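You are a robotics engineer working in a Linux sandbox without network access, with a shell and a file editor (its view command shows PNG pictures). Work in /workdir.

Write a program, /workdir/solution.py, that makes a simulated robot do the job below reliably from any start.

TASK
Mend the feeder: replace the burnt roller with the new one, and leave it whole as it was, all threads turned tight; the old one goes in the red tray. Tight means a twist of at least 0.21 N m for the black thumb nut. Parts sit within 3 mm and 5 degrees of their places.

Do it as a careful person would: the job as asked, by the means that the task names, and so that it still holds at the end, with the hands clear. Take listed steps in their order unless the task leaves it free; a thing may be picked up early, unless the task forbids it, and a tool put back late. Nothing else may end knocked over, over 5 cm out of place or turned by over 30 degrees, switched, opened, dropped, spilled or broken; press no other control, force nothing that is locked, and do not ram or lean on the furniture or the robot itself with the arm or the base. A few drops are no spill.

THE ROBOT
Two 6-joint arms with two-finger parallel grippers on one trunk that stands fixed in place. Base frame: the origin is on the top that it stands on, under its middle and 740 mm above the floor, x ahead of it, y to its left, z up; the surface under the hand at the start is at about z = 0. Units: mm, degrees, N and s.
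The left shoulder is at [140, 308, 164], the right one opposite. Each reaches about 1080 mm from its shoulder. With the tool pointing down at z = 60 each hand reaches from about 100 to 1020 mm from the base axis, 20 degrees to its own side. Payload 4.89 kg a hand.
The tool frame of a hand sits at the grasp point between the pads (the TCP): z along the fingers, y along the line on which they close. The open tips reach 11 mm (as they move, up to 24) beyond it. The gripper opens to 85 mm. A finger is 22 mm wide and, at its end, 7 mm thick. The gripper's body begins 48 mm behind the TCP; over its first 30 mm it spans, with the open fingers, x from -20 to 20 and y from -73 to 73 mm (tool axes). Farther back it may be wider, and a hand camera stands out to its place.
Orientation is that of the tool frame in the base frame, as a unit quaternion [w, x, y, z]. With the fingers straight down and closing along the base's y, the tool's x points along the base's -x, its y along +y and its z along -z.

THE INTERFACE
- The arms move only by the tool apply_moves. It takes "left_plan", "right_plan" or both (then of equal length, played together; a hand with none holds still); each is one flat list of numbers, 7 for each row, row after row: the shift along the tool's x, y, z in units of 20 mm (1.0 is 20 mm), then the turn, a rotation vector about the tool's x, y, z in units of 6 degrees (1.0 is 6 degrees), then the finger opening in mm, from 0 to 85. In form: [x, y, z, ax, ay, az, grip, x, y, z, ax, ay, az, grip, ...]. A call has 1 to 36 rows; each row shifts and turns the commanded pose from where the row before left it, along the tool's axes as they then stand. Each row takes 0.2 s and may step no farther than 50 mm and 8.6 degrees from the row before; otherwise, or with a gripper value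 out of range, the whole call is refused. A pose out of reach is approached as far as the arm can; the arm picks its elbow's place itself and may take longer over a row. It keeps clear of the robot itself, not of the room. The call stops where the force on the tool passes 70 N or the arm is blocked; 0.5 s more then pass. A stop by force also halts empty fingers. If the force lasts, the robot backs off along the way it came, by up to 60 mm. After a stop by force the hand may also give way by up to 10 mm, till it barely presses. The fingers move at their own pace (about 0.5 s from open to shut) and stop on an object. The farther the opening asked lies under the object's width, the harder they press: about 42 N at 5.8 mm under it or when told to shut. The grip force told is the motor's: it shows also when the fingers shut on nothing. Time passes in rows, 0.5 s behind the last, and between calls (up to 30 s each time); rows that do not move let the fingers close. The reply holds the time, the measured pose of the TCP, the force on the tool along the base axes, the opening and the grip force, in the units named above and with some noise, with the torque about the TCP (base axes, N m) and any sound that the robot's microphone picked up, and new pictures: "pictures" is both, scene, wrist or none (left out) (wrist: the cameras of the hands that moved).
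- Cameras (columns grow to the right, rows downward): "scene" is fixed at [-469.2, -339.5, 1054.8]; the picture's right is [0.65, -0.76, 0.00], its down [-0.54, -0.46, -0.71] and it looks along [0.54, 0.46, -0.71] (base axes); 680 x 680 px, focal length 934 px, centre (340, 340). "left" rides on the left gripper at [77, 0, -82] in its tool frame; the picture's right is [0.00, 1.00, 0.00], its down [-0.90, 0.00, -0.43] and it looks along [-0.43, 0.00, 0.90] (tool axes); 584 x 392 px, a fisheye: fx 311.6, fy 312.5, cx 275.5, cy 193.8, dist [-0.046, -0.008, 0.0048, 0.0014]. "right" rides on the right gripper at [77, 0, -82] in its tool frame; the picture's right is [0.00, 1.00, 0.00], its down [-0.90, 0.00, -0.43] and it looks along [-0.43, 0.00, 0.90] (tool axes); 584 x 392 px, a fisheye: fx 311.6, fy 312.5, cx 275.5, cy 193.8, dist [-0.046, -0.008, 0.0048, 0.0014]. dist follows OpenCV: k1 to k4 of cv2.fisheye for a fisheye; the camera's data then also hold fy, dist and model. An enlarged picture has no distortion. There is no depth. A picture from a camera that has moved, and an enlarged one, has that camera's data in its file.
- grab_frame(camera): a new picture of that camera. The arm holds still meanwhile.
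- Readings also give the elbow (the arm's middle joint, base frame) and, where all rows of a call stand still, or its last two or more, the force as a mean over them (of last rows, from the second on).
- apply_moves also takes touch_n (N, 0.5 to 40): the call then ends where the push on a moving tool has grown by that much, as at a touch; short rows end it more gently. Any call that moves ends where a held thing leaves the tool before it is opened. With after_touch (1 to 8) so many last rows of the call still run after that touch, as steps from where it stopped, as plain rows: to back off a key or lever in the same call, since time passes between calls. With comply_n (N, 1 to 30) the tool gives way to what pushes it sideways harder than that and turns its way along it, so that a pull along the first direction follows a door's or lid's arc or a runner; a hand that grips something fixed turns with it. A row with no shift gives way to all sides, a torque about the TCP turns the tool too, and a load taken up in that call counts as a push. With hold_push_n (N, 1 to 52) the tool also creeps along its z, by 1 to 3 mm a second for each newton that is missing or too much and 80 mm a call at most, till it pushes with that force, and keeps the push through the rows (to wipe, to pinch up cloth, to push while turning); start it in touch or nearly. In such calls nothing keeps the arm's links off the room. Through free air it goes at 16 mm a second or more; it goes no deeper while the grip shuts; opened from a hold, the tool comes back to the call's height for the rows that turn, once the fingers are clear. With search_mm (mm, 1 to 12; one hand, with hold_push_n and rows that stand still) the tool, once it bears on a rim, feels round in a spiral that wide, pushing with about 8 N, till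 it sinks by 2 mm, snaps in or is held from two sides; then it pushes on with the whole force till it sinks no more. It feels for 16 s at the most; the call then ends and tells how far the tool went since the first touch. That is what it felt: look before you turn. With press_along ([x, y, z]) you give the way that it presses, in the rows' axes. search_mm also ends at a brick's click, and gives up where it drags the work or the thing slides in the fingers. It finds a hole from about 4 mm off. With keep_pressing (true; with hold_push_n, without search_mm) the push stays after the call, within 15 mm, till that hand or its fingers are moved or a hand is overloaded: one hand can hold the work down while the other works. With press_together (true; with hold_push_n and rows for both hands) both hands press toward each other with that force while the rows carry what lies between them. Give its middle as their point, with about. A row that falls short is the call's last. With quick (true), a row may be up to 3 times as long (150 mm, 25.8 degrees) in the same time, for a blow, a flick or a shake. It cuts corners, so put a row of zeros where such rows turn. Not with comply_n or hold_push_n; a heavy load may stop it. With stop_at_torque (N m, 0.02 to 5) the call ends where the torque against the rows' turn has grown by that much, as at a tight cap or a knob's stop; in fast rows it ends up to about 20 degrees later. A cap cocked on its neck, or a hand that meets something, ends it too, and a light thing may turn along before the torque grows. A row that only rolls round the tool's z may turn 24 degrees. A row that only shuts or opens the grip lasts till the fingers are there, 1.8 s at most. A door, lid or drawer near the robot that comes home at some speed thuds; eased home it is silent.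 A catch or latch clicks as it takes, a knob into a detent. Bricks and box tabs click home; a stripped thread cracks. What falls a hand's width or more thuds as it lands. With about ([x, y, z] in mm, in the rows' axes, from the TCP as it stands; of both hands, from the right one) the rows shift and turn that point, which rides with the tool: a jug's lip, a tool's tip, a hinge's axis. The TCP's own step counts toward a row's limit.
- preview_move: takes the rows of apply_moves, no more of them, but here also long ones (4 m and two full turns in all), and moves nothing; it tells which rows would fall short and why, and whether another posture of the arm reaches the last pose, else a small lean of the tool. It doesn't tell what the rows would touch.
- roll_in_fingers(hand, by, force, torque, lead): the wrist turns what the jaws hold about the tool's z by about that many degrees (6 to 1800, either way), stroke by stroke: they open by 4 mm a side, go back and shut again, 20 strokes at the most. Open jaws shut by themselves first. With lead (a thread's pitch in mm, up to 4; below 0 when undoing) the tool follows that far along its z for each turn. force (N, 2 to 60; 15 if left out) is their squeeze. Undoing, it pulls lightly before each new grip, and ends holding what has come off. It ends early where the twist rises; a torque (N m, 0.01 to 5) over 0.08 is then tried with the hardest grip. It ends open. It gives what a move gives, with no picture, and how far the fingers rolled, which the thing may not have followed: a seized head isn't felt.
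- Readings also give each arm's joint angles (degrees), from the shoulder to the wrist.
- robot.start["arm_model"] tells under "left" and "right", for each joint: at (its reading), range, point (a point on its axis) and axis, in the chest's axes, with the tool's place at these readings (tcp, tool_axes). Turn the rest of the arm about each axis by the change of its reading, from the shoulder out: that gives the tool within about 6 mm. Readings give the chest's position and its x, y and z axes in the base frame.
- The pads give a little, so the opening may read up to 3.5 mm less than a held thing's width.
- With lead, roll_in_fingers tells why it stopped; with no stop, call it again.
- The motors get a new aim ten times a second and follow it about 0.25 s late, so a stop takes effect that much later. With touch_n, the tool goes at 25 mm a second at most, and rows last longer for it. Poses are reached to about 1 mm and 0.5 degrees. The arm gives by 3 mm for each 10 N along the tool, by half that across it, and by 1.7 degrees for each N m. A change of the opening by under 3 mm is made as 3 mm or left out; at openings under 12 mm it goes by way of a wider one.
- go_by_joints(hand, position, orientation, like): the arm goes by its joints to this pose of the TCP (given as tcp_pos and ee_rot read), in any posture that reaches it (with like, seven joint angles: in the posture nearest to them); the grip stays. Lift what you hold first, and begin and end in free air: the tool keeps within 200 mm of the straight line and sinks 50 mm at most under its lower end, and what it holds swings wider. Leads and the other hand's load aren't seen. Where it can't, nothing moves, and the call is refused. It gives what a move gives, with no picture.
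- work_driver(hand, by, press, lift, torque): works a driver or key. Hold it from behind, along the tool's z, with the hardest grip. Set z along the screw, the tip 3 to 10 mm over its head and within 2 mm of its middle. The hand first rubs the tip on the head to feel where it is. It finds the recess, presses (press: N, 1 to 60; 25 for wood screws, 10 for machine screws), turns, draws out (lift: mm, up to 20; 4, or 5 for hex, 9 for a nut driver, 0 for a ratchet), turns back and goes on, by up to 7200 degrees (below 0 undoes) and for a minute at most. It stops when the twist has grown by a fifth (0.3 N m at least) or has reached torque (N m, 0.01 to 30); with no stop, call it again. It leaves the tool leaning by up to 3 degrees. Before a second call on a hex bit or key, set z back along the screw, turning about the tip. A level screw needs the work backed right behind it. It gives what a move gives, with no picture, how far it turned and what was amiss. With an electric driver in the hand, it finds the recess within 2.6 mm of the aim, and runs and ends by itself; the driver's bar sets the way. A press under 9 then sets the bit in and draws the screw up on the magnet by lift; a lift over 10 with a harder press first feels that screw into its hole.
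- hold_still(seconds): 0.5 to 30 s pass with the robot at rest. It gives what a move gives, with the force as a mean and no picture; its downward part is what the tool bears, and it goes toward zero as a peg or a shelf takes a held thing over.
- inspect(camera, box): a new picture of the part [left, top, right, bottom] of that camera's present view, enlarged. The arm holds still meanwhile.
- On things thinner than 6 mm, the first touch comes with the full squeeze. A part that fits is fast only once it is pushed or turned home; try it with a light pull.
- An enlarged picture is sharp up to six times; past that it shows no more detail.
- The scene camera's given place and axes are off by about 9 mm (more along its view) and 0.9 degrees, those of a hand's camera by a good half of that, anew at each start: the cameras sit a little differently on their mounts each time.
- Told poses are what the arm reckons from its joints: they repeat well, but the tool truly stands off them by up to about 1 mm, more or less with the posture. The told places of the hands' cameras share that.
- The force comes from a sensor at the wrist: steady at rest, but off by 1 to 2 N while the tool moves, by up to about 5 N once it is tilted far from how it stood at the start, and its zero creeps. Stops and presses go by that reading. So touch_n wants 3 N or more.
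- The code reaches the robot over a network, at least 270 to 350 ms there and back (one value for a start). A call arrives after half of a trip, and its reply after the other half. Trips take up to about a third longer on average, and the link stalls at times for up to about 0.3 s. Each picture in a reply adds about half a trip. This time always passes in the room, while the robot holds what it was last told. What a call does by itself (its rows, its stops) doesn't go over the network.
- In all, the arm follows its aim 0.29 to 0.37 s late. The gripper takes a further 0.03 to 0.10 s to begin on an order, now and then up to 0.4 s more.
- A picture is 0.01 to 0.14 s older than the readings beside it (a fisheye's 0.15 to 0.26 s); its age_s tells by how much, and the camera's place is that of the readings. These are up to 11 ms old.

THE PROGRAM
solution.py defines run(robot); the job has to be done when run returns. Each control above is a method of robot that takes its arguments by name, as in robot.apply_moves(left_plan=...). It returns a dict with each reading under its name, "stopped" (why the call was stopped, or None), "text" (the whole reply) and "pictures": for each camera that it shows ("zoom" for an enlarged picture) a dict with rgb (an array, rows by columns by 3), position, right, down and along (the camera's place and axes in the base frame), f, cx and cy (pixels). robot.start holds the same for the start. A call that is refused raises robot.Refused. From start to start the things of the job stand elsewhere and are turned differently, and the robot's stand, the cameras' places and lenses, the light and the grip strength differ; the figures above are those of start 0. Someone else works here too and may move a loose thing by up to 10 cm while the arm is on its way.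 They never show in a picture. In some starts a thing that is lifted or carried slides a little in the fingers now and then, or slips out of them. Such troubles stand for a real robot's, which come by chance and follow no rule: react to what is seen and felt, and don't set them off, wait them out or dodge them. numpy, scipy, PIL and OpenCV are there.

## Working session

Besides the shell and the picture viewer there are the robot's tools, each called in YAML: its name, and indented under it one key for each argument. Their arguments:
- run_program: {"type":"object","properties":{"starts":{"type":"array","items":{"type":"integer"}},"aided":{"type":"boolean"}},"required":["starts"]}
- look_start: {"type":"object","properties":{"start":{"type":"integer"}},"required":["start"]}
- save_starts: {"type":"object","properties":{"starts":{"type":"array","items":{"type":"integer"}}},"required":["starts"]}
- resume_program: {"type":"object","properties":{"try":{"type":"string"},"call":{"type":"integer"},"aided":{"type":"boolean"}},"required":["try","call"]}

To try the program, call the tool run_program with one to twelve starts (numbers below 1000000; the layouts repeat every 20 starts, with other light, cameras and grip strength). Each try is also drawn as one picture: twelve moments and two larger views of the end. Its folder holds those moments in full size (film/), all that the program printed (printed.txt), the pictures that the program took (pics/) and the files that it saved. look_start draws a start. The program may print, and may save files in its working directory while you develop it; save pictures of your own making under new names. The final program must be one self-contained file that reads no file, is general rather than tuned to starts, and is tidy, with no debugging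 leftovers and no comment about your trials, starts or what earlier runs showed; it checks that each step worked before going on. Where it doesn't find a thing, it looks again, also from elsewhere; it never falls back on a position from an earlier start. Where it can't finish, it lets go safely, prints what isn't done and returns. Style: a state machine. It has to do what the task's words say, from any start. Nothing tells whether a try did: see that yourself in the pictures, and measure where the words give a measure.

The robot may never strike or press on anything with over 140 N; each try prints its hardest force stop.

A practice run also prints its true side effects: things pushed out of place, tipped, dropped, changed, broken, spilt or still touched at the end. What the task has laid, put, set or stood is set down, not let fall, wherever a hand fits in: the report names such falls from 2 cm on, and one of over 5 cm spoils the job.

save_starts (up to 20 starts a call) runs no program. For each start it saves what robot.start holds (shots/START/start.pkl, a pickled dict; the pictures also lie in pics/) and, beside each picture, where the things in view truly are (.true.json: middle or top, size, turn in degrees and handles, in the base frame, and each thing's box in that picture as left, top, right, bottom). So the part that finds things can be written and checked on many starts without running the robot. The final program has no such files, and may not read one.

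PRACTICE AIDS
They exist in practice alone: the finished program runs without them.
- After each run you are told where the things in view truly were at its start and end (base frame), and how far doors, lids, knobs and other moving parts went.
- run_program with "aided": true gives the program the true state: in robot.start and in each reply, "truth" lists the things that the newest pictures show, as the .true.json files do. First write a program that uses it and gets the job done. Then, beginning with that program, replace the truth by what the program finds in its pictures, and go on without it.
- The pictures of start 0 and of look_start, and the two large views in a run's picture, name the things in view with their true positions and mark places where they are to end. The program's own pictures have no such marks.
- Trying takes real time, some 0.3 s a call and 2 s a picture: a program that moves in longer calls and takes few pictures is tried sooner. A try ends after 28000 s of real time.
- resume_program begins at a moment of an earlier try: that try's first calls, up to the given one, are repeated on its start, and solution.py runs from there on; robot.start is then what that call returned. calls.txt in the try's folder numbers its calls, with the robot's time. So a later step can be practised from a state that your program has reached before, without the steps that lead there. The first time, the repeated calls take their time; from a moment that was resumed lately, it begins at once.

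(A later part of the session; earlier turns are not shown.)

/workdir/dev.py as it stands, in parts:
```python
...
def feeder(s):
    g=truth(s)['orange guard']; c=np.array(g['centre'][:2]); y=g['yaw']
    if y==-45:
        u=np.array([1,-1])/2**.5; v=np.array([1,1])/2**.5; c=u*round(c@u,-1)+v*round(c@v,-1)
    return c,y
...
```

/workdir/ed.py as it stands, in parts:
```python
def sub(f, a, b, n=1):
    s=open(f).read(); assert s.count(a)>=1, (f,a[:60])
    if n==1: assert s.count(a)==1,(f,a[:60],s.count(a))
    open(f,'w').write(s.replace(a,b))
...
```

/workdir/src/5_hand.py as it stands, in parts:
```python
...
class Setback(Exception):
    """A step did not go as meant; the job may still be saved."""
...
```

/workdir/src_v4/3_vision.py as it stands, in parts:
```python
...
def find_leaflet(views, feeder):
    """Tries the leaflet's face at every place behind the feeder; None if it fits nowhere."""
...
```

```bash
cd /workdir && cat src/6_job.py
```

```text
# ------------------------------------------------------------------- the job

class State(Enum):
    SURVEY = auto()
    CALIBRATE = auto()
    NEXT = auto()
    IDENTIFY = auto()
    LOCATE = auto()
    RESCUE = auto()
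    UNSCREW = auto()
    PICK = auto()
    PARK = auto()
    SCRAP = auto()
    MOUNT = auto()
    PRESS = auto()
    TIGHTEN = auto()
    CHECK = auto()
    RECOVER = auto()
    GIVE_UP = auto()
    DONE = auto()


OVER_FEEDER = 130.0    # the foot of a load that passes over the feeder stays this high
NUT_OPENING = 38.0
PATIENCE = 60          # states that any one step may take


def grasp_on(kind, pose, yaw=0.0, tilt=0.0, tips=None):
    """The tool's pose for taking a thing; a tilt below 0 brings the camera's side down."""
    slant = math.sin(math.radians(tilt))
    aside = 8 * slant    # keeps the lower corner of a tilted pad on the thing
    lift = max(tips or kind.tips, 2 + (13 - abs(aside)) * abs(slant))
    return pose @ shift(z=lift) @ turn(z=yaw) @ DOWN @ turn(y=tilt) @ shift(aside, 0, -tip_reach(kind.width))


def resting_pose(kind, grip):
    """The most upright pose over a spot in which a held part can be let go; None if there is none."""
    for lean in (0,) if kind.long else (0, 15, -15, 28, -28, 90, -90, 180):
        pose = turn(y=lean) @ inverse(kind.middle)
        pose = raised(pose, -np.vstack(kind.at(pose))[:, 2].min())
        room = height_over_table(carried(pose @ inverse(grip), hand_balls(kind.opening)))
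        if room > -8:
            return raised(pose, max(0.0, 0.5 - room))
    return None


class Job:
    """Each state is a method that returns the next one; a Setback leads to RECOVER."""

    def __init__(self, robot):
        self.feeder, self.leaflet, self.tray = Thing(FEEDER), Thing(LEAFLET), Thing(TRAY)
        self.wall = Thing(WALL, Place.ROOM)
        self.nuts = [Thing(NUT, Place.FEEDER) for _ in range(2)]
        self.caps = [Thing(CAP, Place.FEEDER) for _ in range(2)]
        self.guard, self.bar, self.collar, self.old = (
            Thing(kind, Place.FEEDER) for kind in (GUARD, BAR, COLLAR, OLD_ROLLER))
        self.new = Thing(NEW_ROLLER)
        stack = [*self.nuts, self.guard, *self.caps, self.bar, self.collar]
        self.things = [self.feeder, self.leaflet, self.wall, self.tray, *stack, self.old, self.new]
        self.steps = ([(part, Place.TABLE) for part in stack] + [(self.old, Place.TRAY)]
                      + [(part, Place.FEEDER) for part in (self.new, *stack[::-1])])
        self.movable, self.unchecked = stack, [self.old, *self.nuts]
        self.hands = [Hand(robot, name, self.things) for name in ("left", "right")]
        self.hands[0].other, self.hands[1].other = self.hands[1], self.hands[0]
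        self.hand, self.troubles = self.hands[0], (Setback, robot.Refused, ValueError, cv2.error)
        self.table, self.views = Table(), []
        self.effort, self.resume = 0, State.SURVEY
        self.stroke, self.free_twist = 0, 0.0    # the room for turning a nut, and the twist with none

    @property
    def part(self):
        return self.steps[0][0]

    @property
    def hurried(self):
        """After many setbacks with one part, the checks by eye give way to those by feel."""
        return self.effort > PATIENCE / 2

    def run(self):
        state = State.SURVEY
        while state is not State.DONE:
            try:
                state = getattr(self, state.name.lower())()
            except self.troubles as trouble:
                print(f"Setback in {state.name}: {trouble}.")
                state = State.RECOVER
            self.effort += 1
            if self.effort > PATIENCE and state is not State.DONE:
                state = State.GIVE_UP

    # The states

    def survey(self):
        """Finds the feeder and the leaflet from high up, chooses a hand and moves the other away."""
        hands = sorted(self.hands, key=lambda hand: hand.side * hand.pose[1, 3])
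        stances = [posture(hand.side, hand.aim) for hand in hands]
        for hand in hands:
            hand.move(at_height(hand.aim, 410), 35)
        for yaw, tilt in ((180, 25), (180, 0), (240, 10), (120, 10)):
            for hand in hands:
                hand.travel(shift(260, hand.side * 200, 410) @ turn(z=hand.side * yaw) @ DOWN @ turn(y=tilt))
                stances.append(posture(hand.side, hand.aim))
                self.look_round(hand)
            guard = best_of((match for view in self.views for match in find(GUARD, view, [], 88)), 0.17)
            if guard is not None:
                break
        else:
            raise Setback("the feeder is nowhere to be seen")
        self.place_feeder(guard if guard[:2, 1] @ guard[:2, 3] > 0 else guard @ turn(z=180))
        self.leaflet.pose = find_leaflet(self.views, self.feeder.pose)
        self.place_wall(stances)
        self.hand = self.hands[0 if guard[1, 3] > 0 else 1]
        self.rest(self.hand.other)
        self.resume = State.CALIBRATE
        return State.CALIBRATE

    def calibrate(self):
        """Sees the guard from four sides, which fixes both the feeder's place and the camera's seat."""
        hand, close_ups = self.hand, []
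        for roll, height in ((-135, 320), (-45, 180), (45, 320), (135, 180)):
            tools = [upright_tool(hand.side, raised(self.feeder.pose, height + more), roll) for more in (0, 60, 110)]
            if any(hand.clearance(tool, hand.surroundings()) > 12 and hand.travel(tool) for tool in tools):
                self.look_round(hand)
                close_ups.append(hand.zoom(self.guard.solids(), 15))
        if len(close_ups) < 3:
            raise Setback("the feeder cannot be seen from enough sides")
        seeds = [self.guard.pose @ shift(along) for along in (0, -10, 10, -20, 20, -30, 30)]
        if not any(self.match_guard(seed, close_ups) for seed in seeds):
            hand.lens.mount, self.resume = np.eye(4), State.SURVEY
            raise Setback("the guard's outline does not fit the pictures")
        for thing in (self.tray, self.new):
            if not self.spot(thing, self.views):
                self.search(thing)
        self.resume, self.effort = State.NEXT, 0
        return State.NEXT

    def next(self):
        """Decides what the part whose turn it is still needs."""
        if not self.steps:
            return State.CHECK
        part, goal = self.steps[0]
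        if part.pose is None:
            return State.IDENTIFY
        if part.place is Place.LOST:
            return State.LOCATE
        if part.place is Place.AWKWARD:
            return State.RESCUE
        if part.place is Place.HAND:
            return {Place.TABLE: State.PARK, Place.TRAY: State.SCRAP, Place.FEEDER: State.MOUNT}[goal]
        if part.place is not goal:
            return State.UNSCREW if part.kind is NUT and part.place is Place.FEEDER else State.PICK
        if goal is Place.FEEDER and part.kind in (NUT, CAP) and not part.fast:
            return State.TIGHTEN if part.kind is NUT else State.PRESS
        print(f"The {part.kind.name} is {goal.value}.")
        self.steps.pop(0)
        self.effort = 0
        return State.NEXT

    def identify(self):
        """Tells the burnt roller from the metal one by the colour of their tops."""
        hand, shafts = self.hand, [self.feeder.pose @ shift(u) for u in (-SHAFT, SHAFT)]
        tools = [raised(self.feeder.pose, 100) @ turn(z=yaw) @ DOWN for yaw in range(0, 360, 45)]
        for tool in hand.ranked(tools, obstacles=hand.surroundings([self.feeder]))[:4]:
            if hand.travel(hover(tool)):
                view = hand.zoom([apply(shaft, drum(22, (18, 66))) for shaft in shafts])
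                brown = [view.sample(view.colour("brown"), view.pixels(apply(shaft, drum(18, (66,))))[None]).mean()
                         for shaft in shafts]
                if max(brown) > 2 * min(brown) + 0.15:
                    shaft = shafts[int(np.argmax(brown))]
                    self.old.pose = self.old.home = raised(shaft, PLATE_TOP)
                    self.collar.pose = self.collar.home = raised(self.old.pose, OLD_ROLLER.height)
                    return State.NEXT
        raise Setback("it is not clear which roller is burnt")

    def locate(self):
        """Looks for a part that has fallen or been moved: on its own pins, then round about."""
        hand, part = self.hand, self.part
        hand.set_opening(85)
        if apart(part.pose, part.home) < 80 and self.sits_on_pins(part):
            part.place = Place.FEEDER
        elif not self.track_down(part):
            self.effort += PATIENCE // 3
            raise Setback(f"the {part.kind.name} is nowhere to be seen")
        print(f"Found the {part.kind.name} {part.place.value}.")
        return State.NEXT

    def rescue(self):
        """Takes a part that lies awkwardly by any grip that fits, and sets it down in the open."""
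        hand, part = self.hand, self.part
        opening, toppled = part.kind.width + 11, lean_of(part.pose) > 30
        hand.set_opening(opening)
        grasps, part.place = self.odd_grasps(part, opening), Place.LOST
        grasp = hand.go_above(grasps, 130)
        if grasp is None and part is self.old and apart(part.pose @ part.kind.middle, self.tray.pose) < 45:
            part.place = Place.TRAY
            return State.NEXT
        if grasp is None:
            self.effort += PATIENCE // 6
            if not (part.kind.long and self.shove(part)):
                self.make_room(part)
            raise Setback(f"no grip fits on the {part.kind.name}")
        hand.barred.append(grasp)
        self.go_down_on(grasp, opening)
        self.close_on(part, 4)
        hand.barred.pop()
        self.take_up(part, inverse(grasp) @ facing(part, grasp))
        hand.move(hover(grasp, 130), 14)
        self.park()
        if toppled:
            part.place = Place.LOST
        return State.NEXT

    def unscrew(self):
        """Turns a nut off stroke by stroke, with a light pull after each to feel whether it is free."""
        hand, nut = self.hand, self.part
        span = self.go_above_nut(nut, -1)
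        if not self.confirm(nut, 3):
            raise Setback("the thumb nut is not on its stud")
        nut.home, weight = at_height(nut.pose, nut.home[2, 3]), hand.force[2]
        lag = (heading(nut.pose) - heading(hand.aim)) % 45
        grasp = grasp_on(NUT, nut.pose, heading(hand.aim) + lag - heading(nut.pose))
        self.go_down_on(grasp, NUT_OPENING)
        self.close_on(nut)
        for stroke in [span - lag] + [span] * math.ceil(11 * 360 / span):
            poses = helix(hand.aim, -stroke, PITCH if hand.aim[2, 3] < grasp[2, 3] + 9 else 0)
            hand.play(poses + [raised(poses[-1], 2.5)] * 4)
            if hand.force[2] - weight > -3:
                self.take_up(nut, inverse(grasp) @ nut.pose)
                return State.NEXT
            self.grip_anew(poses[-1], span)
        raise Setback("the thumb nut does not come off")

    def pick(self):
        """Takes a part off the feeder or up from the table."""
        hand, part = self.hand, self.part
        grasp = self.reach_for(part)
        self.go_down_on(grasp, part.kind.opening)
        grip = inverse(grasp) @ part.pose
        if part.place is not Place.FEEDER and not self.hurried and not self.is_still_there(part):
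            raise Setback(f"the {part.kind.name} is no longer between the fingers")
        self.close_on(part)
        grip[::2, 3] = (inverse(hand.pose) @ part.pose)[::2, 3]
        if part.place is Place.FEEDER:
            held = hand.pose @ grip
            part.home = shift(*held[:2, 3], part.home[2, 3]) @ turn(z=heading(held))
            self.new.home = self.old.home
        self.take_up(part, grip)
        return State.NEXT

    def park(self):
        """Sets the part in the hand down on a bare piece of the table."""
        hand, kind = self.hand, self.hand.load.kind
        to_tool = resting_pose(kind, hand.grip) @ inverse(hand.grip)
        for spot in itertools.islice(self.bare_places(kind), 40):
            places = [spot @ turn(z=yaw) for yaw in range(0, 360, 180 if kind.long else 30)]
            places = [place for place in places if hand.ranked([grasp_on(kind, place)], kind.opening)]
            tool = hand.go_above(hand.ranked([place @ to_tool for place in places], kind.opening)[:3])
            if tool is not None and self.looks_bare(spot, kind):
                self.set_down(tool, Place.TABLE)
                return State.NEXT
        raise Setback(f"there is no room for the {kind.name}")

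    def scrap(self):
        """Stands the burnt roller in the tray, after a fresh look at where that is."""
        hand, part = self.hand, self.hand.load
        for _ in range(5):
            before = self.tray.pose
            tool = hand.go_above(self.ways_into_tray(hand.grip), 110)
            if tool is None:
                part.tilts = [tilt for tilt in (0, -15, -30, 15, 30)
                              if differences(grip := inverse(grasp_on(part.kind, np.eye(4), 0, tilt)), hand.grip)[1] > 5
                              and next(self.ways_into_tray(grip), None) is not None]
                print("The burnt roller needs another grip to go into the tray.")
                return State.PARK
            if not self.confirm(self.tray, 12):
                self.search(self.tray)
            elif differences(before, self.tray.pose).max() < 4:
                self.set_down(tool, Place.TRAY)
                return State.NEXT
        raise Setback("the tray is not where it was seen")

    def mount(self):
        """Lowers a part over its pins until it sits."""
        hand, part = self.hand, self.hand.load
        if lean_of(hand.grip) < 177:
            return State.PARK
        height = OVER_FEEDER - part.home[2, 3]
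        if part.kind is NUT:
            self.go_above_nut(part, 1, height)
            part.home = part.home @ turn(z=heading(hand.aim @ hand.grip) - heading(part.home))
        seat = part.home @ inverse(hand.grip)
        if not hand.travel(raised(seat, height), [seat]):
            raise Setback("there is no way to the feeder")
        self.free_twist = hand.twist
        if not self.hurried and self.has_slid():
            print(f"The {part.kind.name} has slid in the fingers; taking it anew.")
            return State.PARK
        self.thread_on(part, seat)
        if part.kind in (NUT, CAP):
            part.place, part.pose, hand.load = Place.FEEDER, part.home, None
        else:
            self.leave(part)
        return State.NEXT

    def press(self):
        """Pushes a cap home."""
        hand, cap = self.hand, self.part
        seat = grasp_on(CAP, cap.home)
        if abs(hand.gap - CAP.width) > 2:
            self.go_down_on(self.reach_for(cap), CAP.opening)
            self.close_on(cap)
        hand.move(raised(hand.aim, -22), 1, touch_n=33)
        left = hand.pose[2, 3] - seat[2, 3]
        if left > 1.5:
            raise Setback(f"the cap stays {left:.1f} mm too high")
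        self.leave(cap)
        cap.fast = True
< truncated lines 320-556 >
...iews = (guess @ kind.middle)[:3, 3], []
        for tilt in (0, -20, 35):
            tools = [shift(*middle) @ turn(z=yaw) @ DOWN @ turn(y=tilt) @ shift(z=-150) for yaw in range(0, 360, 30)]
            for tool in hand.ranked(tools):
                eye = hand.camera.moved(tool).pose[:3, 3]
                if (len(views) < 2 and all(np.linalg.norm(eye - view.pose[:3, 3]) > 120 for view in views)
                        and distances(beads(eye, middle, kind.width / 3, 20)[:-2], obstacles).min() > 0
                        and hand.travel(tool)):
                    views.append(hand.zoom([middle + kind.length / 2 * block((-1, 1), (-1, 1), (0,))], 16))
        pose, support = fit_fallen(kind, guess, views) if len(views) == 2 else (None, 0)
        if support > 0.5:
            standing = lean_of(pose) < 22 and abs((pose @ kind.middle)[2, 3] - kind.height / 2) < 3.5
            part.place, part.pose = (Place.TABLE, levelled(pose)) if standing else (Place.AWKWARD, pose)
        return support > 0.5

    def has_slid(self):
        """Looks whether the load still sits in the fingers as it was taken."""
        hand, kind = self.hand, self.hand.load.kind
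        held = hand.pose @ hand.grip
        doubt = (4, 0.5, 4, 0.5, 6, 10 if kind is NUT else 0.5)
        pose, support = fit(kind, held, [hand.zoom(kind.at(held), 6)], doubt, (5, 3, 1.5, 1, 0.7))
        step = step_between(held, pose)
        return support < 0.4 or np.hypot(step[0], step[2]) > 2.4 or abs(step[4]) > 3.5

    # Taking things

    def grasps(self, part):
        """The clear ways to take a part, by tilt; a long one is always taken the same way round."""
        hand, kind = self.hand, part.kind
        mounted = part.place is Place.FEEDER
        yaws = range(0, 360, 180 if mounted or kind.long else kind.period or 15)
        if kind.long and not mounted:
            yaws = [0]
        for tilt in [0] if mounted else part.tilts or (0, -10, 10, -20, 20, -30, 30, -40):
            yield from hand.ranked([grasp_on(kind, part.pose, yaw, tilt) for yaw in yaws], kind.opening,
                                   hand.surroundings([part, self.feeder] if mounted else [part]))[:3]

    def odd_grasps(self, part, opening):
        """The clear ways to take a part that lies anyhow; first those that can set it upright."""
        kind, lean, obstacles = part.kind, math.radians(lean_of(part.pose)), self.in_detail(part)
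        depth = (kind.height * abs(math.cos(lean)) + kind.width * math.sin(lean)) / 2
        if kind.long or math.sin(lean) < 0.35:
            yaws = heading(part.pose) + np.arange(0, 360, kind.period or 30)
        else:
            yaws = heading(part.pose @ turn(y=90)) + np.array([0, 180])
        choices = []
        for along in {GUARD: (0, -35, 35), BAR: (0, -35, 35, -70, 70)}.get(kind, (0,)):
            foot = shift(*(part.pose @ kind.middle @ shift(along))[:3, 3]) @ shift(z=-depth)
            for tilt in range(-40, 51, 10):
                tools = [grasp_on(kind, foot, yaw, tilt, depth / 2) for yaw in yaws]
                for tool in self.hand.ranked(tools, opening, obstacles)[:4]:
                    if (rest := resting_pose(kind, inverse(tool) @ facing(part, tool))) is not None:
                        choices.append((3 * lean_of(rest) + abs(tilt) + abs(along) / 2, tool))
        return [tool for _, tool in sorted(choices, key=lambda choice: choice[0])]

    def shove(self, part):
        """Slides a long part out along its length with the shut fingers; False if there is no room."""
        hand, obstacles, corners = self.hand, self.in_detail(part), np.vstack(part.kind.solids)
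        behind = shift(corners[corners[:, 2] > 6, 0].min() - 28, 0, tip_reach(0) + 5.5)
        ways = [levelled(part.pose) @ turn(z=yaw) for yaw in (0, 180)]
        hand.set_opening(0)
        for way in sorted(ways, key=lambda way: -apart(way @ shift(1), self.feeder.pose)):
            push = shift(*way[:3, 0] * 140)
            tools = [way @ behind @ turn(z=yaw) @ DOWN @ turn(y=tilt) for yaw in range(0, 360, 90) for tilt in (0, -12)]
            tools = [tool for tool in hand.ranked(tools, obstacles=obstacles)
                     if all(hand.clearance(pose, obstacles) > 0 for pose in line(tool, push @ tool))]
            swept = np.vstack([carried(pose, load_balls(part.kind)) for pose in line(way, push @ way)])
            if distances(swept, obstacles).min() > -4 and (tool := hand.go_above(tools, 130)) is not None:
                self.go_down_on(tool, 0)
                hand.move(push @ tool, 5, touch_n=12)
                part.pose = push @ part.pose
                return True
        return False

    def make_room(self, part):
        """Puts in a step that moves a parked part out of this one's way; none is moved twice."""
        balls = carried(part.pose, load_balls(part.kind))
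        for other in self.movable:
            if other.place is Place.TABLE and distances(balls, obstacles_of(other)).min() < 35:
                self.movable.remove(other)
                self.steps.insert(0, (other, Place.TABLE))
                other.place = part.place = Place.AWKWARD
                return

    def reach_for(self, part):
        """Hovers over a part, following it if it has been moved, and returns the pose to take it in."""
        hand = self.hand
        hand.set_opening(part.kind.opening)
        for _ in range(5):
            grasp = hand.go_above(self.grasps(part))
            if grasp is None:
                if part.place is not Place.FEEDER:
                    part.place = Place.AWKWARD if self.examine(part, part.pose) else Place.LOST
                raise Setback(f"the {part.kind.name} cannot be taken in the usual way")
            part.pose = before = part.pose @ turn(z=heading(grasp) - heading(part.pose))
            if self.confirm(part, 2.5 if part.place is Place.FEEDER else 12):
                grasp = part.pose @ inverse(before) @ grasp
                if apart(before, part.pose) < 6 and posture(hand.side, grasp):
                    return grasp
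            elif part.place is Place.FEEDER:
                raise Setback(f"the {part.kind.name} is not on the feeder")
            else:
                break
        part.place = Place.LOST
        raise Setback(f"the {part.kind.name} is not where it was seen")

    def go_down_on(self, grasp, opening):
        hand = self.hand
        approach = line(hand.aim, hover(grasp, 75), 15)
        hand.play(approach, [opening] * len(approach))
        if hand.play(line(hand.aim, hover(grasp, 20), 5) + line(hover(grasp, 20), grasp, 5), touch_n=8):
            raise Setback("the fingers met something on the way down")

    def close_on(self, part, tolerance=2.5):
        self.hand.set_opening(0)
        if abs(self.hand.gap - part.kind.width) > tolerance:
            raise Setback(f"the fingers closed to {self.hand.gap} mm, not on the {part.kind.name}")

    def take_up(self, part, grip):
        """Lifts the part in the fingers clear of what it stood on."""
        hand, mounted = self.hand, part.place is Place.FEEDER
        hand.load, hand.grip, part.place, part.fast = part, grip, Place.HAND, False
        if not mounted:
            hand.play(line(hand.aim, raised(hand.aim, 20), 7) + line(raised(hand.aim, 20), hover(hand.aim, 60), 14))
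        elif hand.move(raised(hand.aim, OVER_FEEDER - (hand.aim @ grip)[2, 3]), 4, touch_n=40):
            hand.let_go(part.kind.opening)
            part.place, part.pose = Place.FEEDER, part.home
            raise Setback(f"the {part.kind.name} sticks")

    # Putting things down

    def bare_places(self, kind):
        """Places on the table with room for a part, the handiest first."""
        hand, places, costs = self.hand, [], []
        spots = self.table.cells[::2, ::2].reshape(-1, 3)
        reach = np.linalg.norm(spots - base_of(hand.side)[:3, 3], axis=1)
        past_trunk = np.linalg.norm(np.linspace(spots, self.feeder.pose[:3, 3], 12), axis=2).min(0)
        usable = (reach > 270) & (reach < 720) & (past_trunk > 150) & (self.table.room_at(spots) > 40)
        spots, cramped = spots[usable], np.maximum(0, 360 - reach[usable])
        way = np.linalg.norm(spots - self.feeder.pose[:3, 3], axis=1)
        for yaw in heading(self.feeder.pose) + np.arange(0, 180, 30 if kind.long else 180):
            balls = carried(turn(z=yaw), load_balls(kind)) + np.pad(spots, ((0, 0), (0, 1)))[:, None]
            room = distances(balls.reshape(-1, 4), hand.surroundings()).reshape(balls.shape[:2])
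            room = np.minimum(room, self.table.room_at(balls) - kind.width / 2).min(1)
            places += [(spot, yaw) for spot in spots[room > 35]]
            costs += list((way + cramped - 2 * np.minimum(room, 70))[room > 35])
        tried = []
        for index in np.argsort(costs):
            spot, yaw = places[index]
            if all(np.linalg.norm(spot - other) > 35 for other in tried):
                tried.append(spot)
                yield shift(*spot) @ turn(z=yaw)

    def looks_bare(self, place, kind):
        """Checks from above that nothing has come to lie where a part is to go."""
        hand = self.hand
        shown, green = self.table.read(hand.look(), [apply(hand.pose @ hand.grip, 1.15 * s) for s in kind.solids])
        local = np.abs(apply(inverse(place), self.table.cells))
        shown &= (local[..., 0] < kind.length / 2 + 15) & (local[..., 1] < kind.width / 2 + 15)
        return (shown & ~green).sum() < 4 + 0.1 * shown.sum()

    def ways_into_tray(self, grip):
        for offsets in (((0, 0),), [(x, y) for x in (-18, 18) for y in (-8, 8)],
                        [(x, y) for x in (-33, 33) for y in (-16, 0, 16)]):
            yield from self.hand.ranked([self.tray.pose @ shift(x, y, TRAY_FLOOR) @ turn(z=yaw) @ inverse(grip)
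                                         for x, y in offsets for yaw in range(0, 360, 15)], OLD_ROLLER.opening)[:4]

    def set_down(self, tool, place):
        """Lowers the load until it stands, lets go and checks that it has stayed there."""
        hand, part = self.hand, self.hand.load
        stood = tool @ hand.grip
        touched = (hand.play(line(hand.aim, hover(tool, 20), 5) + line(hover(tool, 20), raised(tool, 6), 3), touch_n=6)
                   or hand.move(raised(tool, -6), 1, touch_n=4))
        if not touched or (hand.pose[2, 3] - tool[2, 3] > 26 and not self.hurried):
            raise Setback(f"the {part.kind.name} found no footing")
        hand.let_go(part.kind.opening)
        part.place, part.pose = place, raised(levelled(stood), TRAY_FLOOR if place is Place.TRAY else 0)
        clear = hover(tool, max(20, hand.aim[2, 3] - tool[2, 3]))
        hand.play(line(hand.aim, clear, 8) + line(clear, hover(tool), 20))
        if lean_of(stood) > 5 or not self.confirm(part, 12):
            part.place = Place.LOST

    def thread_on(self, part, seat):
        """Feels a part onto its pins, trying a little to each side wherever it sticks."""
        hand = self.hand
        top = STUD_TOP if part.kind.long or part.kind is NUT else SHAFT_TOP
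        slack = 11.0 if part.kind is NUT else 6.5    # a nut rests on its thread, a cap on its bead

        def goes_on():
            hand.move(at_height(hand.aim, seat[2, 3] - 4), 2, touch_n=7)
            return hand.pose[2, 3] - seat[2, 3] < slack

        hand.move(raised(seat, top - part.home[2, 3] + 3), 5, touch_n=8)
        offsets = [(radius * math.cos(a), radius * math.sin(a))
                   for radius in (1.2, 2.4) for a in np.arange(6) * np.pi / 3 + radius]
        for offset in offsets if part.kind.long else offsets[6::2]:
            if goes_on():
                return
            if not part.kind.long:
                hand.feel_in()
                if goes_on():
                    return
            hand.move(at_height(shift(*offset) @ seat, hand.pose[2, 3] + 2.5), 2)
        raise Setback(f"the {part.kind.name} does not go onto its pins")

    def leave(self, part):
        """Lets go of a part on the feeder and rises; unless it is seen to stay there, feels for it."""
        hand, grasp = self.hand, self.hand.aim
        opening = NUT_OPENING if part.kind is NUT else part.kind.opening
        hand.let_go(opening)
        part.place, part.pose = Place.LOST, part.home
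        hand.move(hover(grasp), 15)
        if not self.sits_on_pins(part):
            self.go_down_on(grasp, opening)
            self.close_on(part)
            hand.set_opening(opening)
            hand.move(hover(grasp), 15)
        part.place, part.pose = Place.FEEDER, at_height(part.pose, part.home[2, 3])

    # Turning nuts

    def go_above_nut(self, nut, sense, height=90.0):
        """Hovers at the start of the longest clear stroke (1 tightens) and returns its angle."""
        hand = self.hand
        obstacles, grasp = hand.surroundings([self.feeder]), grasp_on(NUT, nut.home)
        rolls = np.arange(-165, 166, 7.5)
        room = np.array([min(hand.clearance(upright_tool(hand.side, raised(grasp, z), roll), obstacles, NUT_OPENING)
                             for z in (0, 20, 50, 90)) for roll in rolls])
        for span in (315, 270, 225, 180, 135, 90, 45):
            least = np.lib.stride_tricks.sliding_window_view(np.minimum(room, 20), round(span / 7.5) + 1).min(1)
            first = int(np.argmax(least - 0.01 * np.abs(rolls[:len(least)] + span / 2)))
            tool = upright_tool(hand.side, grasp, rolls[first] + (span if sense < 0 else 0))
            if least[first] > 0 and hand.travel(raised(tool, height), [tool, *helix(tool, sense * span)]):
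                self.stroke = span
                return span
        raise Setback("there is no room to turn the thumb nut")

    def grip_anew(self, pose, angle):
        """Opens on a nut, rolls back and closes again."""
        back = helix(pose, angle)
        self.hand.play([pose] * 4 + back + back[-1:] * 3,
                       [0] * 3 + [NUT_OPENING] * (len(back) + 3) + [0])
        if abs(self.hand.gap - NUT.width) > 2.5:
            raise Setback("the thumb nut is no longer between the fingers")

    def turn_tight(self, room):
        """Turns on in small steps until the twist is enough or the room is used up; returns the angle."""
        hand, turned = self.hand, 0.0
        while (missing := TIGHT - (hand.twist - self.free_twist)) >= 0 and turned < min(room, 90) - 1:
            angle = min(np.clip(missing / 0.035, 2.5, 8), room - turned)
            hand.play(helix(hand.aim, angle, 0, 3))
            turned += angle
        return turned


def best_of(matches, least=0.35):
    score, pose = max(matches, key=lambda match: match[0], default=(0, None))
    return pose if score > least else None


def facing(part, tool):
    """The part's pose; a round one is spun on its axis so that the fingers close along its y."""
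    if part.kind.long:
        return part.pose
    return part.pose @ turn(z=heading(inverse(part.pose) @ tool @ turn(z=90)) + 90)


def run(robot):
    Job(robot).run()
```

```bash
cd /workdir && sed -n 318,560p src/6_job.py
```

```text
        self.leave(cap)
        cap.fast = True
        return State.NEXT

    def tighten(self):
        """Runs a nut down its thread, slowly for the last of it, and turns it tight by the measured twist."""
        hand, nut = self.hand, self.part
        seat = grasp_on(NUT, nut.home)
        if abs(hand.gap - NUT.width) > 2:
            self.go_above_nut(nut, 1)
            self.free_twist = hand.twist
            self.go_down_on(at_height(hand.aim, seat[2, 3] + 0.5), NUT_OPENING)
            self.close_on(nut)
        left = self.stroke
        for _ in range(math.ceil(12 * 360 / self.stroke)):
            start = hand.aim
            far = start[2, 3] - PITCH * left / 360 > seat[2, 3] + 0.8
            poses = [at_height(pose, max(pose[2, 3], seat[2, 3]))
                     for pose in helix(start, left, PITCH, 22.5 if far else 5)]
            if hand.play(poses, stop_at_torque=0.1) or hand.twist - self.free_twist > 0.1:
                left -= (heading(start) - heading(hand.aim) + 10) % 360 - 10
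                left -= self.turn_tight(left)
                if (twist := hand.twist - self.free_twist) > TIGHT:
                    print(f"Tightened a thumb nut to {twist:.2f} N m.")
                    self.leave(nut)
                    nut.fast = True
                    return State.NEXT
            else:
                left = 0
            back = 45 * math.floor((self.stroke - left) / 45 + 0.01)
            self.grip_anew(shift(*(seat - hand.aim)[:2, 3]) @ hand.aim, -back)
            left += back
        raise Setback("the thumb nut does not get tight")

    def check(self):
        """Looks the finished work over; a part that is not seen in its place is done once more."""
        hand = self.hand
        hand.set_opening(85)
        while self.unchecked:
            part = self.unchecked.pop()
            tools = [grasp_on(part.kind, raised(part.pose, 40), yaw) for yaw in range(0, 360, 45)]
            hand.go_above(hand.ranked(tools, obstacles=hand.surroundings([self.feeder])))
            if not self.confirm(part, 2.5 if part.place is Place.FEEDER else 12):
                self.steps.append((part, part.place))
                part.place, part.fast = Place.LOST, False
                return State.NEXT
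        hand.travel(at_height(hand.aim, 300))
        print("The feeder is mended.")
        return State.DONE

    def recover(self):
        """Brings the hand back into free air, with its load if it still has it."""
        hand, part = self.hand, self.hand.load
        if hand.has_lost_load():
            part.place, part.pose, hand.load = Place.LOST, levelled(hand.pose @ hand.grip), None
        elif not part and hand.opening < hand.gap - 3:
            hand.set_opening(hand.gap + 10)
        hand.move(hover(hand.aim, max(0.0, 185 - hand.aim[2, 3])), 5, touch_n=30)
        return State.PARK if hand.load else self.resume

    def give_up(self):
        """Lets go safely and tells what is left."""
        for last_act in (self.recover, lambda: self.hand.load and self.park(),
                         lambda: self.hand.travel(at_height(self.hand.aim, 300))):
            try:
                last_act()
            except self.troubles as trouble:
                print(f"While letting go: {trouble}.")
        for part, goal in self.steps:
            print(f"Not done: the {part.kind.name} {goal.value}.")
        return State.DONE

    # Finding things

    def place_feeder(self, guard):
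        self.feeder.pose = at_height(guard, 0)
        seats = [(self.guard, 0, 88), (self.bar, 0, 78), (self.nuts[0], -STUD, 91), (self.nuts[1], STUD, 91),
                 (self.caps[0], -SHAFT, 88), (self.caps[1], SHAFT, 88)]
        for part, u, z in seats:
            part.pose = part.home = self.feeder.pose @ shift(u, 0, z)

    def match_guard(self, guard, views):
        """Fits the feeder's place and the camera's seat together; tells whether the pictures agree."""
        self.hand.lens.mount = np.eye(4)
        for reaches, mount_doubt in (((14, 11, 8, 5), (6, 6, 6, 0.7, 0.7, 0.7)),
                                     ((3, 2, 1.2, 0.8), (3, 3, 3, 0.5, 0.5, 0.5))):
            self.place_feeder(guard)
            guard, support = fit(GUARD, guard, views, (10, 10, 0, 0, 0, 5), reaches,
                                 self.blockers(self.guard), mount_doubt)
        self.place_feeder(guard)
        return support > 0.5

    def place_wall(self, stances):
        """Takes the room to end just behind the farthest that has been seen bare or an arm has been."""
        back = inverse(self.feeder.pose)
        arms = carried(back, np.vstack([arm_balls(stance) for stance in stances if stance]))
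        top = apply(back, self.table.cells[self.table.room_at(self.table.cells) > 20])
        self.wall.pose = self.feeder.pose @ shift(y=np.append(top[:, 1], arms[:, 1] + arms[:, 3]).max() + 5)

    def rest(self, hand):
        """Moves an arm high up over the table and as far from the feeder as there is room for."""
        obstacles = hand.surroundings()
        rests = [upright_tool(hand.side, base_of(hand.side) @ turn(z=azimuth) @ shift(radius, 0, 560), 0)
                 for azimuth in range(-90, 91, 5) for radius in (290, 340, 400)]
        rests = [rest for rest in rests if hand.clearance(rest, obstacles) > 3]
        rests.sort(key=lambda rest: -min(self.table.room_at(rest[:3, 3]), 120)
                   - min(apart(rest, self.feeder.pose), 600))
        if not any(hand.travel(rest) for rest in rests[:8]):
            raise Setback("the idle arm cannot get out of the way")

    def look_round(self, hand):
        self.views.append(hand.look())
        self.table.add(self.views[-1])

    def blockers(self, thing, same=None):
        """The solids that may hide some of a thing."""
        solids = self.hand.load.kind.at(self.hand.pose @ self.hand.grip) if self.hand.load else []
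        others = [other for other in self.things if other not in (thing, same) and other.pose is not None]
        if thing.place is not Place.FEEDER:
            return solids + [solid for other in others for solid in other.solids()
                             if other.place is Place.TABLE and (thing.place, other) != (Place.TRAY, self.tray)]
        top = thing.pose[2, 3] + (3 if thing is self.guard else thing.kind.height)
        pins = [drum(5, (top, z), (side * u, 0), 12) for side in (-1, 1)
                for u, z in ((STUD, STUD_TOP), (SHAFT, SHAFT_TOP))
                if z > top and not (thing is self.guard and u == SHAFT)]
        return ([apply(self.feeder.pose, pin) for pin in pins]
                + [solid for other in others for solid in other.solids()
                   if other.place is Place.FEEDER and other.pose[2, 3] >= thing.pose[2, 3]
                   and (other.kind is NUT or other.kind is thing.kind)])

    def confirm(self, thing, doubt):
        """Takes a close look at a thing and corrects its pose; False if it is not there."""
        view = self.hand.zoom(thing.solids(), doubt + 4)
        pose, support = fit_standing(thing.kind, thing.pose, view, self.blockers(thing), doubt)
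        if support > 0.5:
            thing.pose = pose
        return support > 0.5

    def is_still_there(self, part):
        view = self.hand.zoom(part.solids(), 6)
        return fit(part.kind, part.pose, [view], (1.5, 1.5, 0, 0, 0, 1), (2.5, 2.5), self.blockers(part))[1] > 0.6

    def sits_on_pins(self, part):
        """Looks whether a part is at its home, or held up a little over it, and corrects its pose."""
        hand, seated = self.hand, Thing(part.kind, Place.FEEDER)
        seated.pose = part.home
        if apart(hand.aim, part.home) > 5 or hand.aim[2, 3] > part.home[2, 3] + 160:
            tools = [grasp_on(part.kind, raised(part.home, 10), yaw) for yaw in (0, 180)]
            hand.go_above(hand.ranked(tools, obstacles=hand.surroundings([self.feeder])))
        view = hand.zoom(seated.solids(), 14)
        doubt = (0.4, 0.4, 4, 0, 0, 10 if part.kind.period else 0)
        yaws = (0, 15, 30) if part.kind is NUT else (0,)
        seeds = [raised(part.home, z) @ turn(z=yaw) for z in (0, 6) for yaw in yaws]
        pose, support = max((fit(part.kind, seed, [view], doubt, (3, 2, 1.5, 1, 0.7), self.blockers(seated, part))
                             for seed in seeds), key=lambda result: result[1])
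        if support > 0.5:
            part.pose = pose
        return support > 0.5

    def spot(self, thing, views):
        """Looks for a thing standing on the table in wide views, and corrects its pose."""
        pose = best_of(match for view in views for match in find(thing.kind, view, self.blockers(thing)))
        if pose is not None:
            if thing.pose is not None and thing.kind.long and abs(wrap(heading(pose) - heading(thing.pose))) > 90:
                pose = pose @ turn(z=180)
            thing.pose = pose
        return pose is not None

    def wide_views(self, near):
        """Pictures from high up: first round a place, if one is given, then all round the feeder."""
        hand, feeder = self.hand, self.feeder.pose
        places = [] if near is None else [shift(*feeder[:3, 1] * v) @ near for v in (0, 120, -120)]
        places += [feeder @ shift(u, v) for u in (0, 250, -250, 480, -480) for v in (-150, 120)]
        for place in places:
            tools = [shift(*place[:2, 3], 230) @ turn(z=yaw) @ DOWN @ turn(y=tilt)
                     for yaw in range(0, 360, 45) for tilt in (15, -10)]
            if any(hand.travel(hover(tool)) for tool in hand.ranked(tools)[:2]):
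                yield hand.look()

    def search(self, thing):
        if not any(self.spot(thing, [view]) for view in self.wide_views(thing.pose)):
            raise Setback(f"the {thing.kind.name} is nowhere to be seen")

    def track_down(self, part):
        """Tries every place where a lost part seems to lie, from ever wider looks."""
        fell, views, tried = levelled(part.pose), [], []
        for view in self.wide_views(fell):
            views.append(view)
            standing = self.spot(part, [view])
            guesses = [part.pose] if standing else []
            if len(views) in (3, 5):
                guesses = itertools.chain(guesses, itertools.islice(self.likely_places(part, fell, views), 4))
            for guess in guesses:
                if all(differences(guess, other)[0] > 12 for other in tried):
                    tried.append(guess)
                    if self.examine(part, guess):
                        return True
            if standing and self.hurried:
                part.place = Place.TABLE
                return True
        part.pose = fell
        return False

    def likely_places(self, part, fell, views):
        """Where a part may have come to lie, on the table or on the feeder, the likeliest first."""
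        kind = part.kind
        if kind.long:
            yield at_height(fell, STUD_TOP)
            return
        grid = block(*[np.arange(-320, 321, 4)] * 2, (0,)) + fell[:3, 3]
        u, v, _ = np.abs(apply(inverse(self.feeder.pose), grid)).T
        ledges = ((125, 55, PLATE_TOP), (108, 24, 90), (46, 24, 112))
        points = np.vstack([grid + (0, 0, (kind.width + kind.height) / 4)]
                           + [grid[(u < a) & (v < b)] + (0, 0, z + kind.height / 2) for a, b, z in ledges])
        room = distances(np.pad(points, ((0, 0), (0, 1))), self.in_detail(part))
        points = points[room > 0.35 * min(kind.width, kind.height)]
        score = np.sort([stands_out(kind, view, points) for view in views], axis=0)[-2:].mean(0)
        score /= 1 + np.hypot(*(points - fell[:3, 3])[:, :2].T) / np.where(points[:, 2] > 24, 80, 500)
        while score.max() > 0.02:
            best = points[score.argmax()]
            yield shift(*best) @ inverse(kind.middle)
            score[np.linalg.norm(points - best, axis=1) < kind.width] = 0

    def in_detail(self, part):
        """What stands round a stray part, with the feeder piece by piece."""
        feeder = self.feeder.pose
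        pins = [(side * u, radius, top) for side in (-1, 1)
                for u, radius, top in ((STUD, 8, 78), (STUD, 4, STUD_TOP), (SHAFT, 5, SHAFT_TOP))]
        pins += [(u, radius, top) for u in (-SHAFT, SHAFT) for radius, top in ((21.5, 66), (12, 78))
                 if self.old.home is None or apart(feeder @ shift(u), self.old.home) > SHAFT]
        mounted = [thing for thing in self.things if thing.place is Place.FEEDER and thing.pose is not None]
        return (self.hand.surroundings([self.feeder, part]) + obstacles_of(self.feeder)[:1]
                + [rod(*apply(feeder, [(u, 0, 0), (u, 0, top)]), radius) for u, radius, top in pins]
                + [obstacle for thing in mounted for obstacle in obstacles_of(thing)])

    def examine(self, part, guess):
        """Looks closely from two sides at how a part lies; False if it is not there."""
        hand, kind, obstacles = self.hand, part.kind, self.in_detail(part)
        middle, views = (guess @ kind.middle)[:3, 3], []
        for tilt in (0, -20, 35):
            tools = [shift(*middle) @ turn(z=yaw) @ DOWN @ turn(y=tilt) @ shift(z=-150) for yaw in range(0, 360, 30)]
            for tool in hand.ranked(tools):
                eye = hand.camera.moved(tool).pose[:3, 3]
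```

```bash
cd /workdir && grep -n "leaflet\|LEAFLET" src/*.py; cat t20.py; cat ed.py; cat build.py
```

```text
src/2_parts.py:56:LEAFLET = Kind("leaflet", "white",
src/3_vision.py:337:def find_leaflet(views, feeder):
src/3_vision.py:338:    """Tries the leaflet's face at every place behind the feeder; None if it fits nowhere."""
src/4_room.py:35:    if kind is LEAFLET:
src/6_job.py:53:        self.feeder, self.leaflet, self.tray = Thing(FEEDER), Thing(LEAFLET), Thing(TRAY)
src/6_job.py:61:        self.things = [self.feeder, self.leaflet, self.wall, self.tray, *stack, self.old, self.new]
src/6_job.py:96:        """Finds the feeder and the leaflet from high up, chooses a hand and moves the other away."""
src/6_job.py:112:        self.leaflet.pose = find_leaflet(self.views, self.feeder.pose)
from dev import *
import sys,os
m=module(); out=[]
for d in sorted(glob.glob('runs/018_*')+glob.glob('runs/02[1-4]_*'))[int(sys.argv[1])::2]:
    k=int(d.split('start')[1]); fs=[f for f in sorted(glob.glob(d+'/pics/*.json')) if re.search(r'/(?!000)\d+_(left|right)\.json',f)][:6]
    views=[]; lens={"left":m.Lens(),"right":m.Lens()}
    for f in fs:
        p=json.load(open(f)); p['rgb']=cv2.imread(f[:-4]+'png')[...,::-1].copy(); v=m.View(p,lens[f.split("_")[-1][:-5]])
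        cam=m.shift(77,0,-82); cam[:3,:3]=m.Rotation.from_matrix(np.array([[0,1,0],[-.9,0,-.43],[-.43,0,.9]]).T).as_matrix()
        v.tool=v.told@m.inverse(cam); views.append(v)
    c,y=feeder(k); L=m.find_leaflet(views,m.shift(*c)@m.turn(z=y)); t=truth(k)['leaflet']
    out.append(f"{k}:"+('NONE' if L is None else f"{np.hypot(*(L[:2,3]-t['centre'][:2])):.0f}/{abs(m.wrap(m.heading(L)-t['yaw'])):.0f}"))
print(' '.join(out))
def sub(f, a, b, n=1):
    s=open(f).read(); assert s.count(a)>=1, (f,a[:60])
    if n==1: assert s.count(a)==1,(f,a[:60],s.count(a))
    open(f,'w').write(s.replace(a,b))
def between(f,a,b,new):
    s=open(f).read(); i=s.index(a); j=s.index(b,i); open(f,'w').write(s[:i]+new+s[j:])
G='src/1_shapes.py'; P='src/2_parts.py'; V='src/3_vision.py'; R='src/4_room.py'; H='src/5_hand.py'; J='src/6_job.py'
import glob,sys
src=''.join(open(f).read() for f in sorted(glob.glob('/workdir/src/*.py')))
if 'final' not in sys.argv: src+=open('/workdir/devtail.py').read()
for a in sys.argv[1:]:
    if a.startswith('exp_'): src+=open('/workdir/'+a).read()
compile(src,'solution.py','exec'); open('/workdir/solution.py','w').write(src); print(len(src.split('\n')),'lines')
```

```bash
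cd /workdir && sed -n 330,365p src/3_vision.py; sed -n 20,60p src/4_room.py; sed -n 50,64p src/2_parts.py
```

```text
            pose, support = fit_standing(kind, pose, view, blockers, 12)
            shape = view.cover(kind.at(pose))
            around = (cv2.dilate(np.uint8(shape), np.ones((15, 15))) > 0) & ~shape & seen
            on_table = 1 if level else ramp(view.colour("green")[around].sum() / (around.sum() + 1), 0.15, 0.5)
            yield support * on_table * (shape & blob).sum() / (shape | blob).sum(), pose


def find_leaflet(views, feeder):
    """Tries the leaflet's face at every place behind the feeder; None if it fits nowhere."""
    def face(across, up):
        return np.array([(x, -96.5 + 0.457 * s, max(0.0, 0.889 * s)) for x in across for s in up])

    inner = np.vstack([face(range(-195, 196, 65), (12, 100, 200)), face((-195, 195), (50, 150))])
    outer = np.vstack([face(range(-195, 196, 65), (-30,)), face((-228, 228), (12, 50, 100, 150))])
    places = apply(feeder, [(u, v, 0) for u in range(-400, 401, 12) for v in range(150, 560, 12)])
    best = (0.4 * len(inner), None)
    for yaw in heading(feeder) + np.arange(-60, 61, 4):
        score = np.zeros(len(places))
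        for view in views:
            sheet = np.float32(view.clear()) * (view.colour("white") - view.colour("green"))
            sheet = cv2.copyMakeBorder(sheet[1:-1, 1:-1], 1, 1, 1, 1, cv2.BORDER_CONSTANT)
            for sign, points in ((1, inner), (-1, outer)):
                pixels = view.pixels(places[:, None] + apply(turn(z=yaw), points))
                score += sign * view.sample(sheet, pixels).sum(1)
        if score.max() > best[0]:
            best = (score.max(), shift(*places[score.argmax()]) @ turn(z=yaw))
    return best[1]


class Table:
    """A map of where bare table top has been seen."""

    CELL = 10.0
    CORNER = np.array([-500.0, -1200.0])

    def __init__(self):
    along = np.subtract(b, a, dtype=float)
    pose = shift(*a) @ turn(z=math.degrees(math.atan2(along[1], along[0])))
    pose = pose @ turn(y=math.degrees(math.atan2(math.hypot(*along[:2]), along[2])))
    return crate(pose, (-radius, radius), (-radius, radius), (0, np.linalg.norm(along)), True)


TRUNK = [rod((0, 0, 0), (0, 0, 78), 56), crate(np.eye(4), (-100, 76), (-32, 32), (70, 100)),
         rod((0, 0, 100), (-100, 0, 620), 22), rod((-100, 0, 620), (-100, 0, 1100), 28)]


def obstacles_of(thing):
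    kind, pose = thing.kind, thing.pose
    if kind is TRAY:
        return ([crate(pose, xs, (-50, 50), (0, 35)) for xs in ((-65, -60), (60, 65))]
                + [crate(pose, (-65, 65), ys, (0, 35)) for ys in ((-50, -45), (45, 50))])
    if kind is LEAFLET:
        return [crate(pose @ shift(y=-105) @ turn(x=-27), (-225, 225), (0, 200), (-10, 310))]
    solids = kind.solids if kind in (FEEDER, GUARD) else [np.vstack(kind.solids)]
    return [crate(pose, *zip(solid.min(0), solid.max(0)), is_round=kind.period < 180) for solid in solids]


def distances(balls, obstacles):
    """For each ball, the distance from its surface to the nearest obstacle."""
    back, half, is_round = (np.array(column) for column in zip(*obstacles))
    local = np.abs(balls[:, :3] @ back[:, :3, :3].transpose(0, 2, 1) + back[:, None, :3, 3])
    local[is_round, :, :2] = np.linalg.norm(local[is_round, :, :2], axis=2, keepdims=True) * [1, 0]
    over = local - half[:, None]
    return (np.linalg.norm(np.maximum(over, 0), axis=2) + np.minimum(over.max(2), 0)).min(0) - balls[:, 3]


def carried(pose, balls):
    return np.c_[apply(pose, balls[:, :3]), balls[:, 3]]


def beads(a, b, radius, count):
    return np.c_[np.linspace(a, b, count), np.full(count, radius)]


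def hand_balls(gap):
    """The gripper with its camera, in the tool's frame; all but the finger tips with some margin."""
    tip = tip_reach(gap)
    for name, colour, drab in (("burnt roller", "brown", 0.5), ("new roller", "tan", 0.0)))
TRAY = Kind("red tray", "red",
            [np.vstack([drum(radius, (z,), (x, y), 16) for radius, z in ((10, 0), (13.5, 33))
                        for x in (-52, 52) for y in (-38, 38)])], period=180)
FEEDER = Kind("feeder", "grey", [block((-125, 125), (-55, 55), (0, PLATE_TOP)),
                                 block((-108, 108), (-23, 23), (PLATE_TOP, 112))], period=180)
LEAFLET = Kind("leaflet", "white",
               [np.vstack([block((-210, 210), (-96.5, 96.5), (0,)), block((-210, 210), (40,), (265,))])],
               period=360)
WALL = Kind("wall", "white", [block((-2000, 2000), (0, 200), (-700, 2000))], period=360)


class Place(Enum):
    FEEDER = "on the feeder"
    TABLE = "on the table"
```

```bash
cd /workdir && python3 - <<'E'
from ed import *
sub(J,'''            raise Setback("the guard's outline does not fit the pictures")
''','''            raise Setback("the guard's outline does not fit the pictures")
        if (leaflet := find_leaflet(self.views, self.feeder.pose)) is not None:
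            self.leaflet.pose = leaflet
''')
E
cat mock.py | head -60; time python3 mock.py 0 15 2>&1 | tail -20
```

```text
from dev import *
import time,sys
m=module()
TRAYS={4:(270,-355,-70),7:(400,-470,-45),15:(150,-130,-70),16:(150,-110,-70),18:(215,-305,-50),19:(270,-300,-80)}
class Fake:
    class Refused(Exception): pass
    def __init__(s,k):
        s.start=pickle.load(open(f'shots/{k}/start.pkl','rb')); s.st=dict(s.start); s.t=0; s.job=None; s.P={}
        for h in('left','right'):
            w,x,y,z=s.st[h+'_ee_rot']; T=m.shift(*s.st[h+'_tcp_pos']); T[:3,:3]=m.Rotation.from_quat([x,y,z,w]).as_matrix(); s.P[h]=T
    def preview_move(s,**k): return {'text':'every row is in reach'}
    def apply_moves(s,**k):
        h='left' if 'left_plan' in k else 'right'; rows=np.array(k[h+'_plan']).reshape(-1,7); T=s.P[h]; assert len(rows)<=36
        who=[f.f_code.co_name for f in frames()]; stop=None
        for r in rows:
            assert np.linalg.norm(r[:3])*20<=50 and (np.linalg.norm(r[3:6])*6<=8.6 or (abs(r[5])*6<=24 and np.abs(r[[0,1,3,4]]).max()<1e-3)),(r,who)
            T=m.nudged(T,r[:6]*[20,20,20,6,6,6]); st=m.posture(1 if h=='left' else -1,T); assert st,(T,who); b=m.carried(m.inverse(s.F),m.arm_balls(st)); s.far=max(s.far,(b[:,1]+b[:,3]).max())
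        if k.get('touch_n')==4: T=m.raised(T,5); stop='touch'
        if 'thread_on' in who and k.get('touch_n') in(5,7): T=m.raised(T,4); stop='touch'
        if k.get('touch_n')==33: T=m.raised(T,22); stop='touch'
        s.P[h]=T; s.t+=1+.2*len(rows); q=m.Rotation.from_matrix(T[:3,:3]).as_quat(); g=rows[-1,6]
        if s.job.steps and g==0: g=s.job.part.kind.width
        s.st.update({h+'_tcp_pos':list(T[:3,3]),h+'_ee_rot':[q[3],*q[:3]],h+'_finger_gap':g,'stopped':stop,h+'_torque':[0,0,.4 if 'stop_at_torque' in k and T[2,3]<118.6 else 0]})
        return s.st
def frames():
    f=sys._getframe()
    while f: yield f; f=f.f_back
def test(k):
    R=Fake(k); J=m.Job(R); R.job=J; T=truth(k); c,y=feeder(k); said=[]
    m.print=lambda *a: said.append(' '.join(map(str,a)))
    P=lambda t:m.shift(*t['centre'][:2])@m.turn(z=t['yaw'])
    F=m.shift(*c)@m.turn(z=y); tray=P(T['red tray']) if 'red tray' in T else m.shift(*TRAYS[k][:2])@m.turn(z=TRAYS[k][2])
    R.F=F; R.far=0; loc=m.apply(m.inverse(F),J.table.cells); bare=(abs(loc[...,0])<700)&(loc[...,1]>-330)&(loc[...,1]<300)
    for b in((0,0,90),(60,420,110),(60,-420,110)): bare&=np.hypot(J.table.cells[...,0]-b[0],J.table.cells[...,1]-b[1])>b[2]
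    J.table.bare=bare
    m.find=lambda *a:[(1,m.raised(F,88))]; m.find_leaflet=lambda *a:P(T['leaflet']); m.fit=lambda kind,pose,*a:(pose,1)
    J.look_round=lambda h:J.views.append(0); J.confirm=J.sits_on_pins=lambda *a:True; J.is_still_there=lambda *a:True; J.has_slid=lambda *a:False; J.looks_bare=lambda *a:True; m.Hand.zoom=lambda *a:None
    def spot(t,v): t.pose=tray if t is J.tray else P(T['new roller']); return True
    J.spot=spot
    def ident():
        J.old.pose=J.old.home=F@m.shift(22.25,0,18); J.collar.pose=J.collar.home=m.raised(J.old.pose,48); return m.State.NEXT
    J.identify=ident; parks=[]; sd=J.set_down
    def set_down(tool,place): parks.append(f"{J.hand.load.kind.name.split()[-1]}{np.int32(m.apply(m.inverse(F),tool[:3,3])[:2]).tolist()}"+(f'tilt{180-m.lean_of(tool):.0f}' if m.lean_of(tool)<178 else '')); sd(tool,place)
    J.set_down=set_down
    t=time.time(); J.run()
    print(k,f'{R.t:.0f}s cpu {time.time()-t:.0f}s',f'wall {m.apply(m.inverse(F),J.wall.pose[:3,3])[1]:.0f} arm {R.far:.0f} rest {np.int32(J.hand.other.aim[:2,3])}',' '.join(parks).replace(', ',','),[s for s in said if not s.startswith('The') or 'grip' in s][:4],sep=" ")
for k in (map(int,sys.argv[1:]) if len(sys.argv)>1 else range(20)): test(k)
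0 625s cpu 16s wall 285 arm 265 rest [ 388 -331] nut[-50,110] nut[150,129] guard[249,109] cap[-110,129] cap[-209,130] bar[-290,70] collar[89,-109] roller[226,-112] roller[194,207]tilt20 ['Tightened a thumb nut to 0.40 N m.', 'Tightened a thumb nut to 0.40 N m.']
15 572s cpu 15s wall 363 arm 358 rest [ 446 -523] nut[-9,150] nut[-30,-129] guard[169,130] cap[50,110] cap[49,-109] bar[-190,129] collar[-69,110] roller[179,-119] ['Tightened a thumb nut to 0.40 N m.', 'Tightened a thumb nut to 0.40 N m.']
real	0m33.585s
user	0m29.001s
sys	0m0.801s
```

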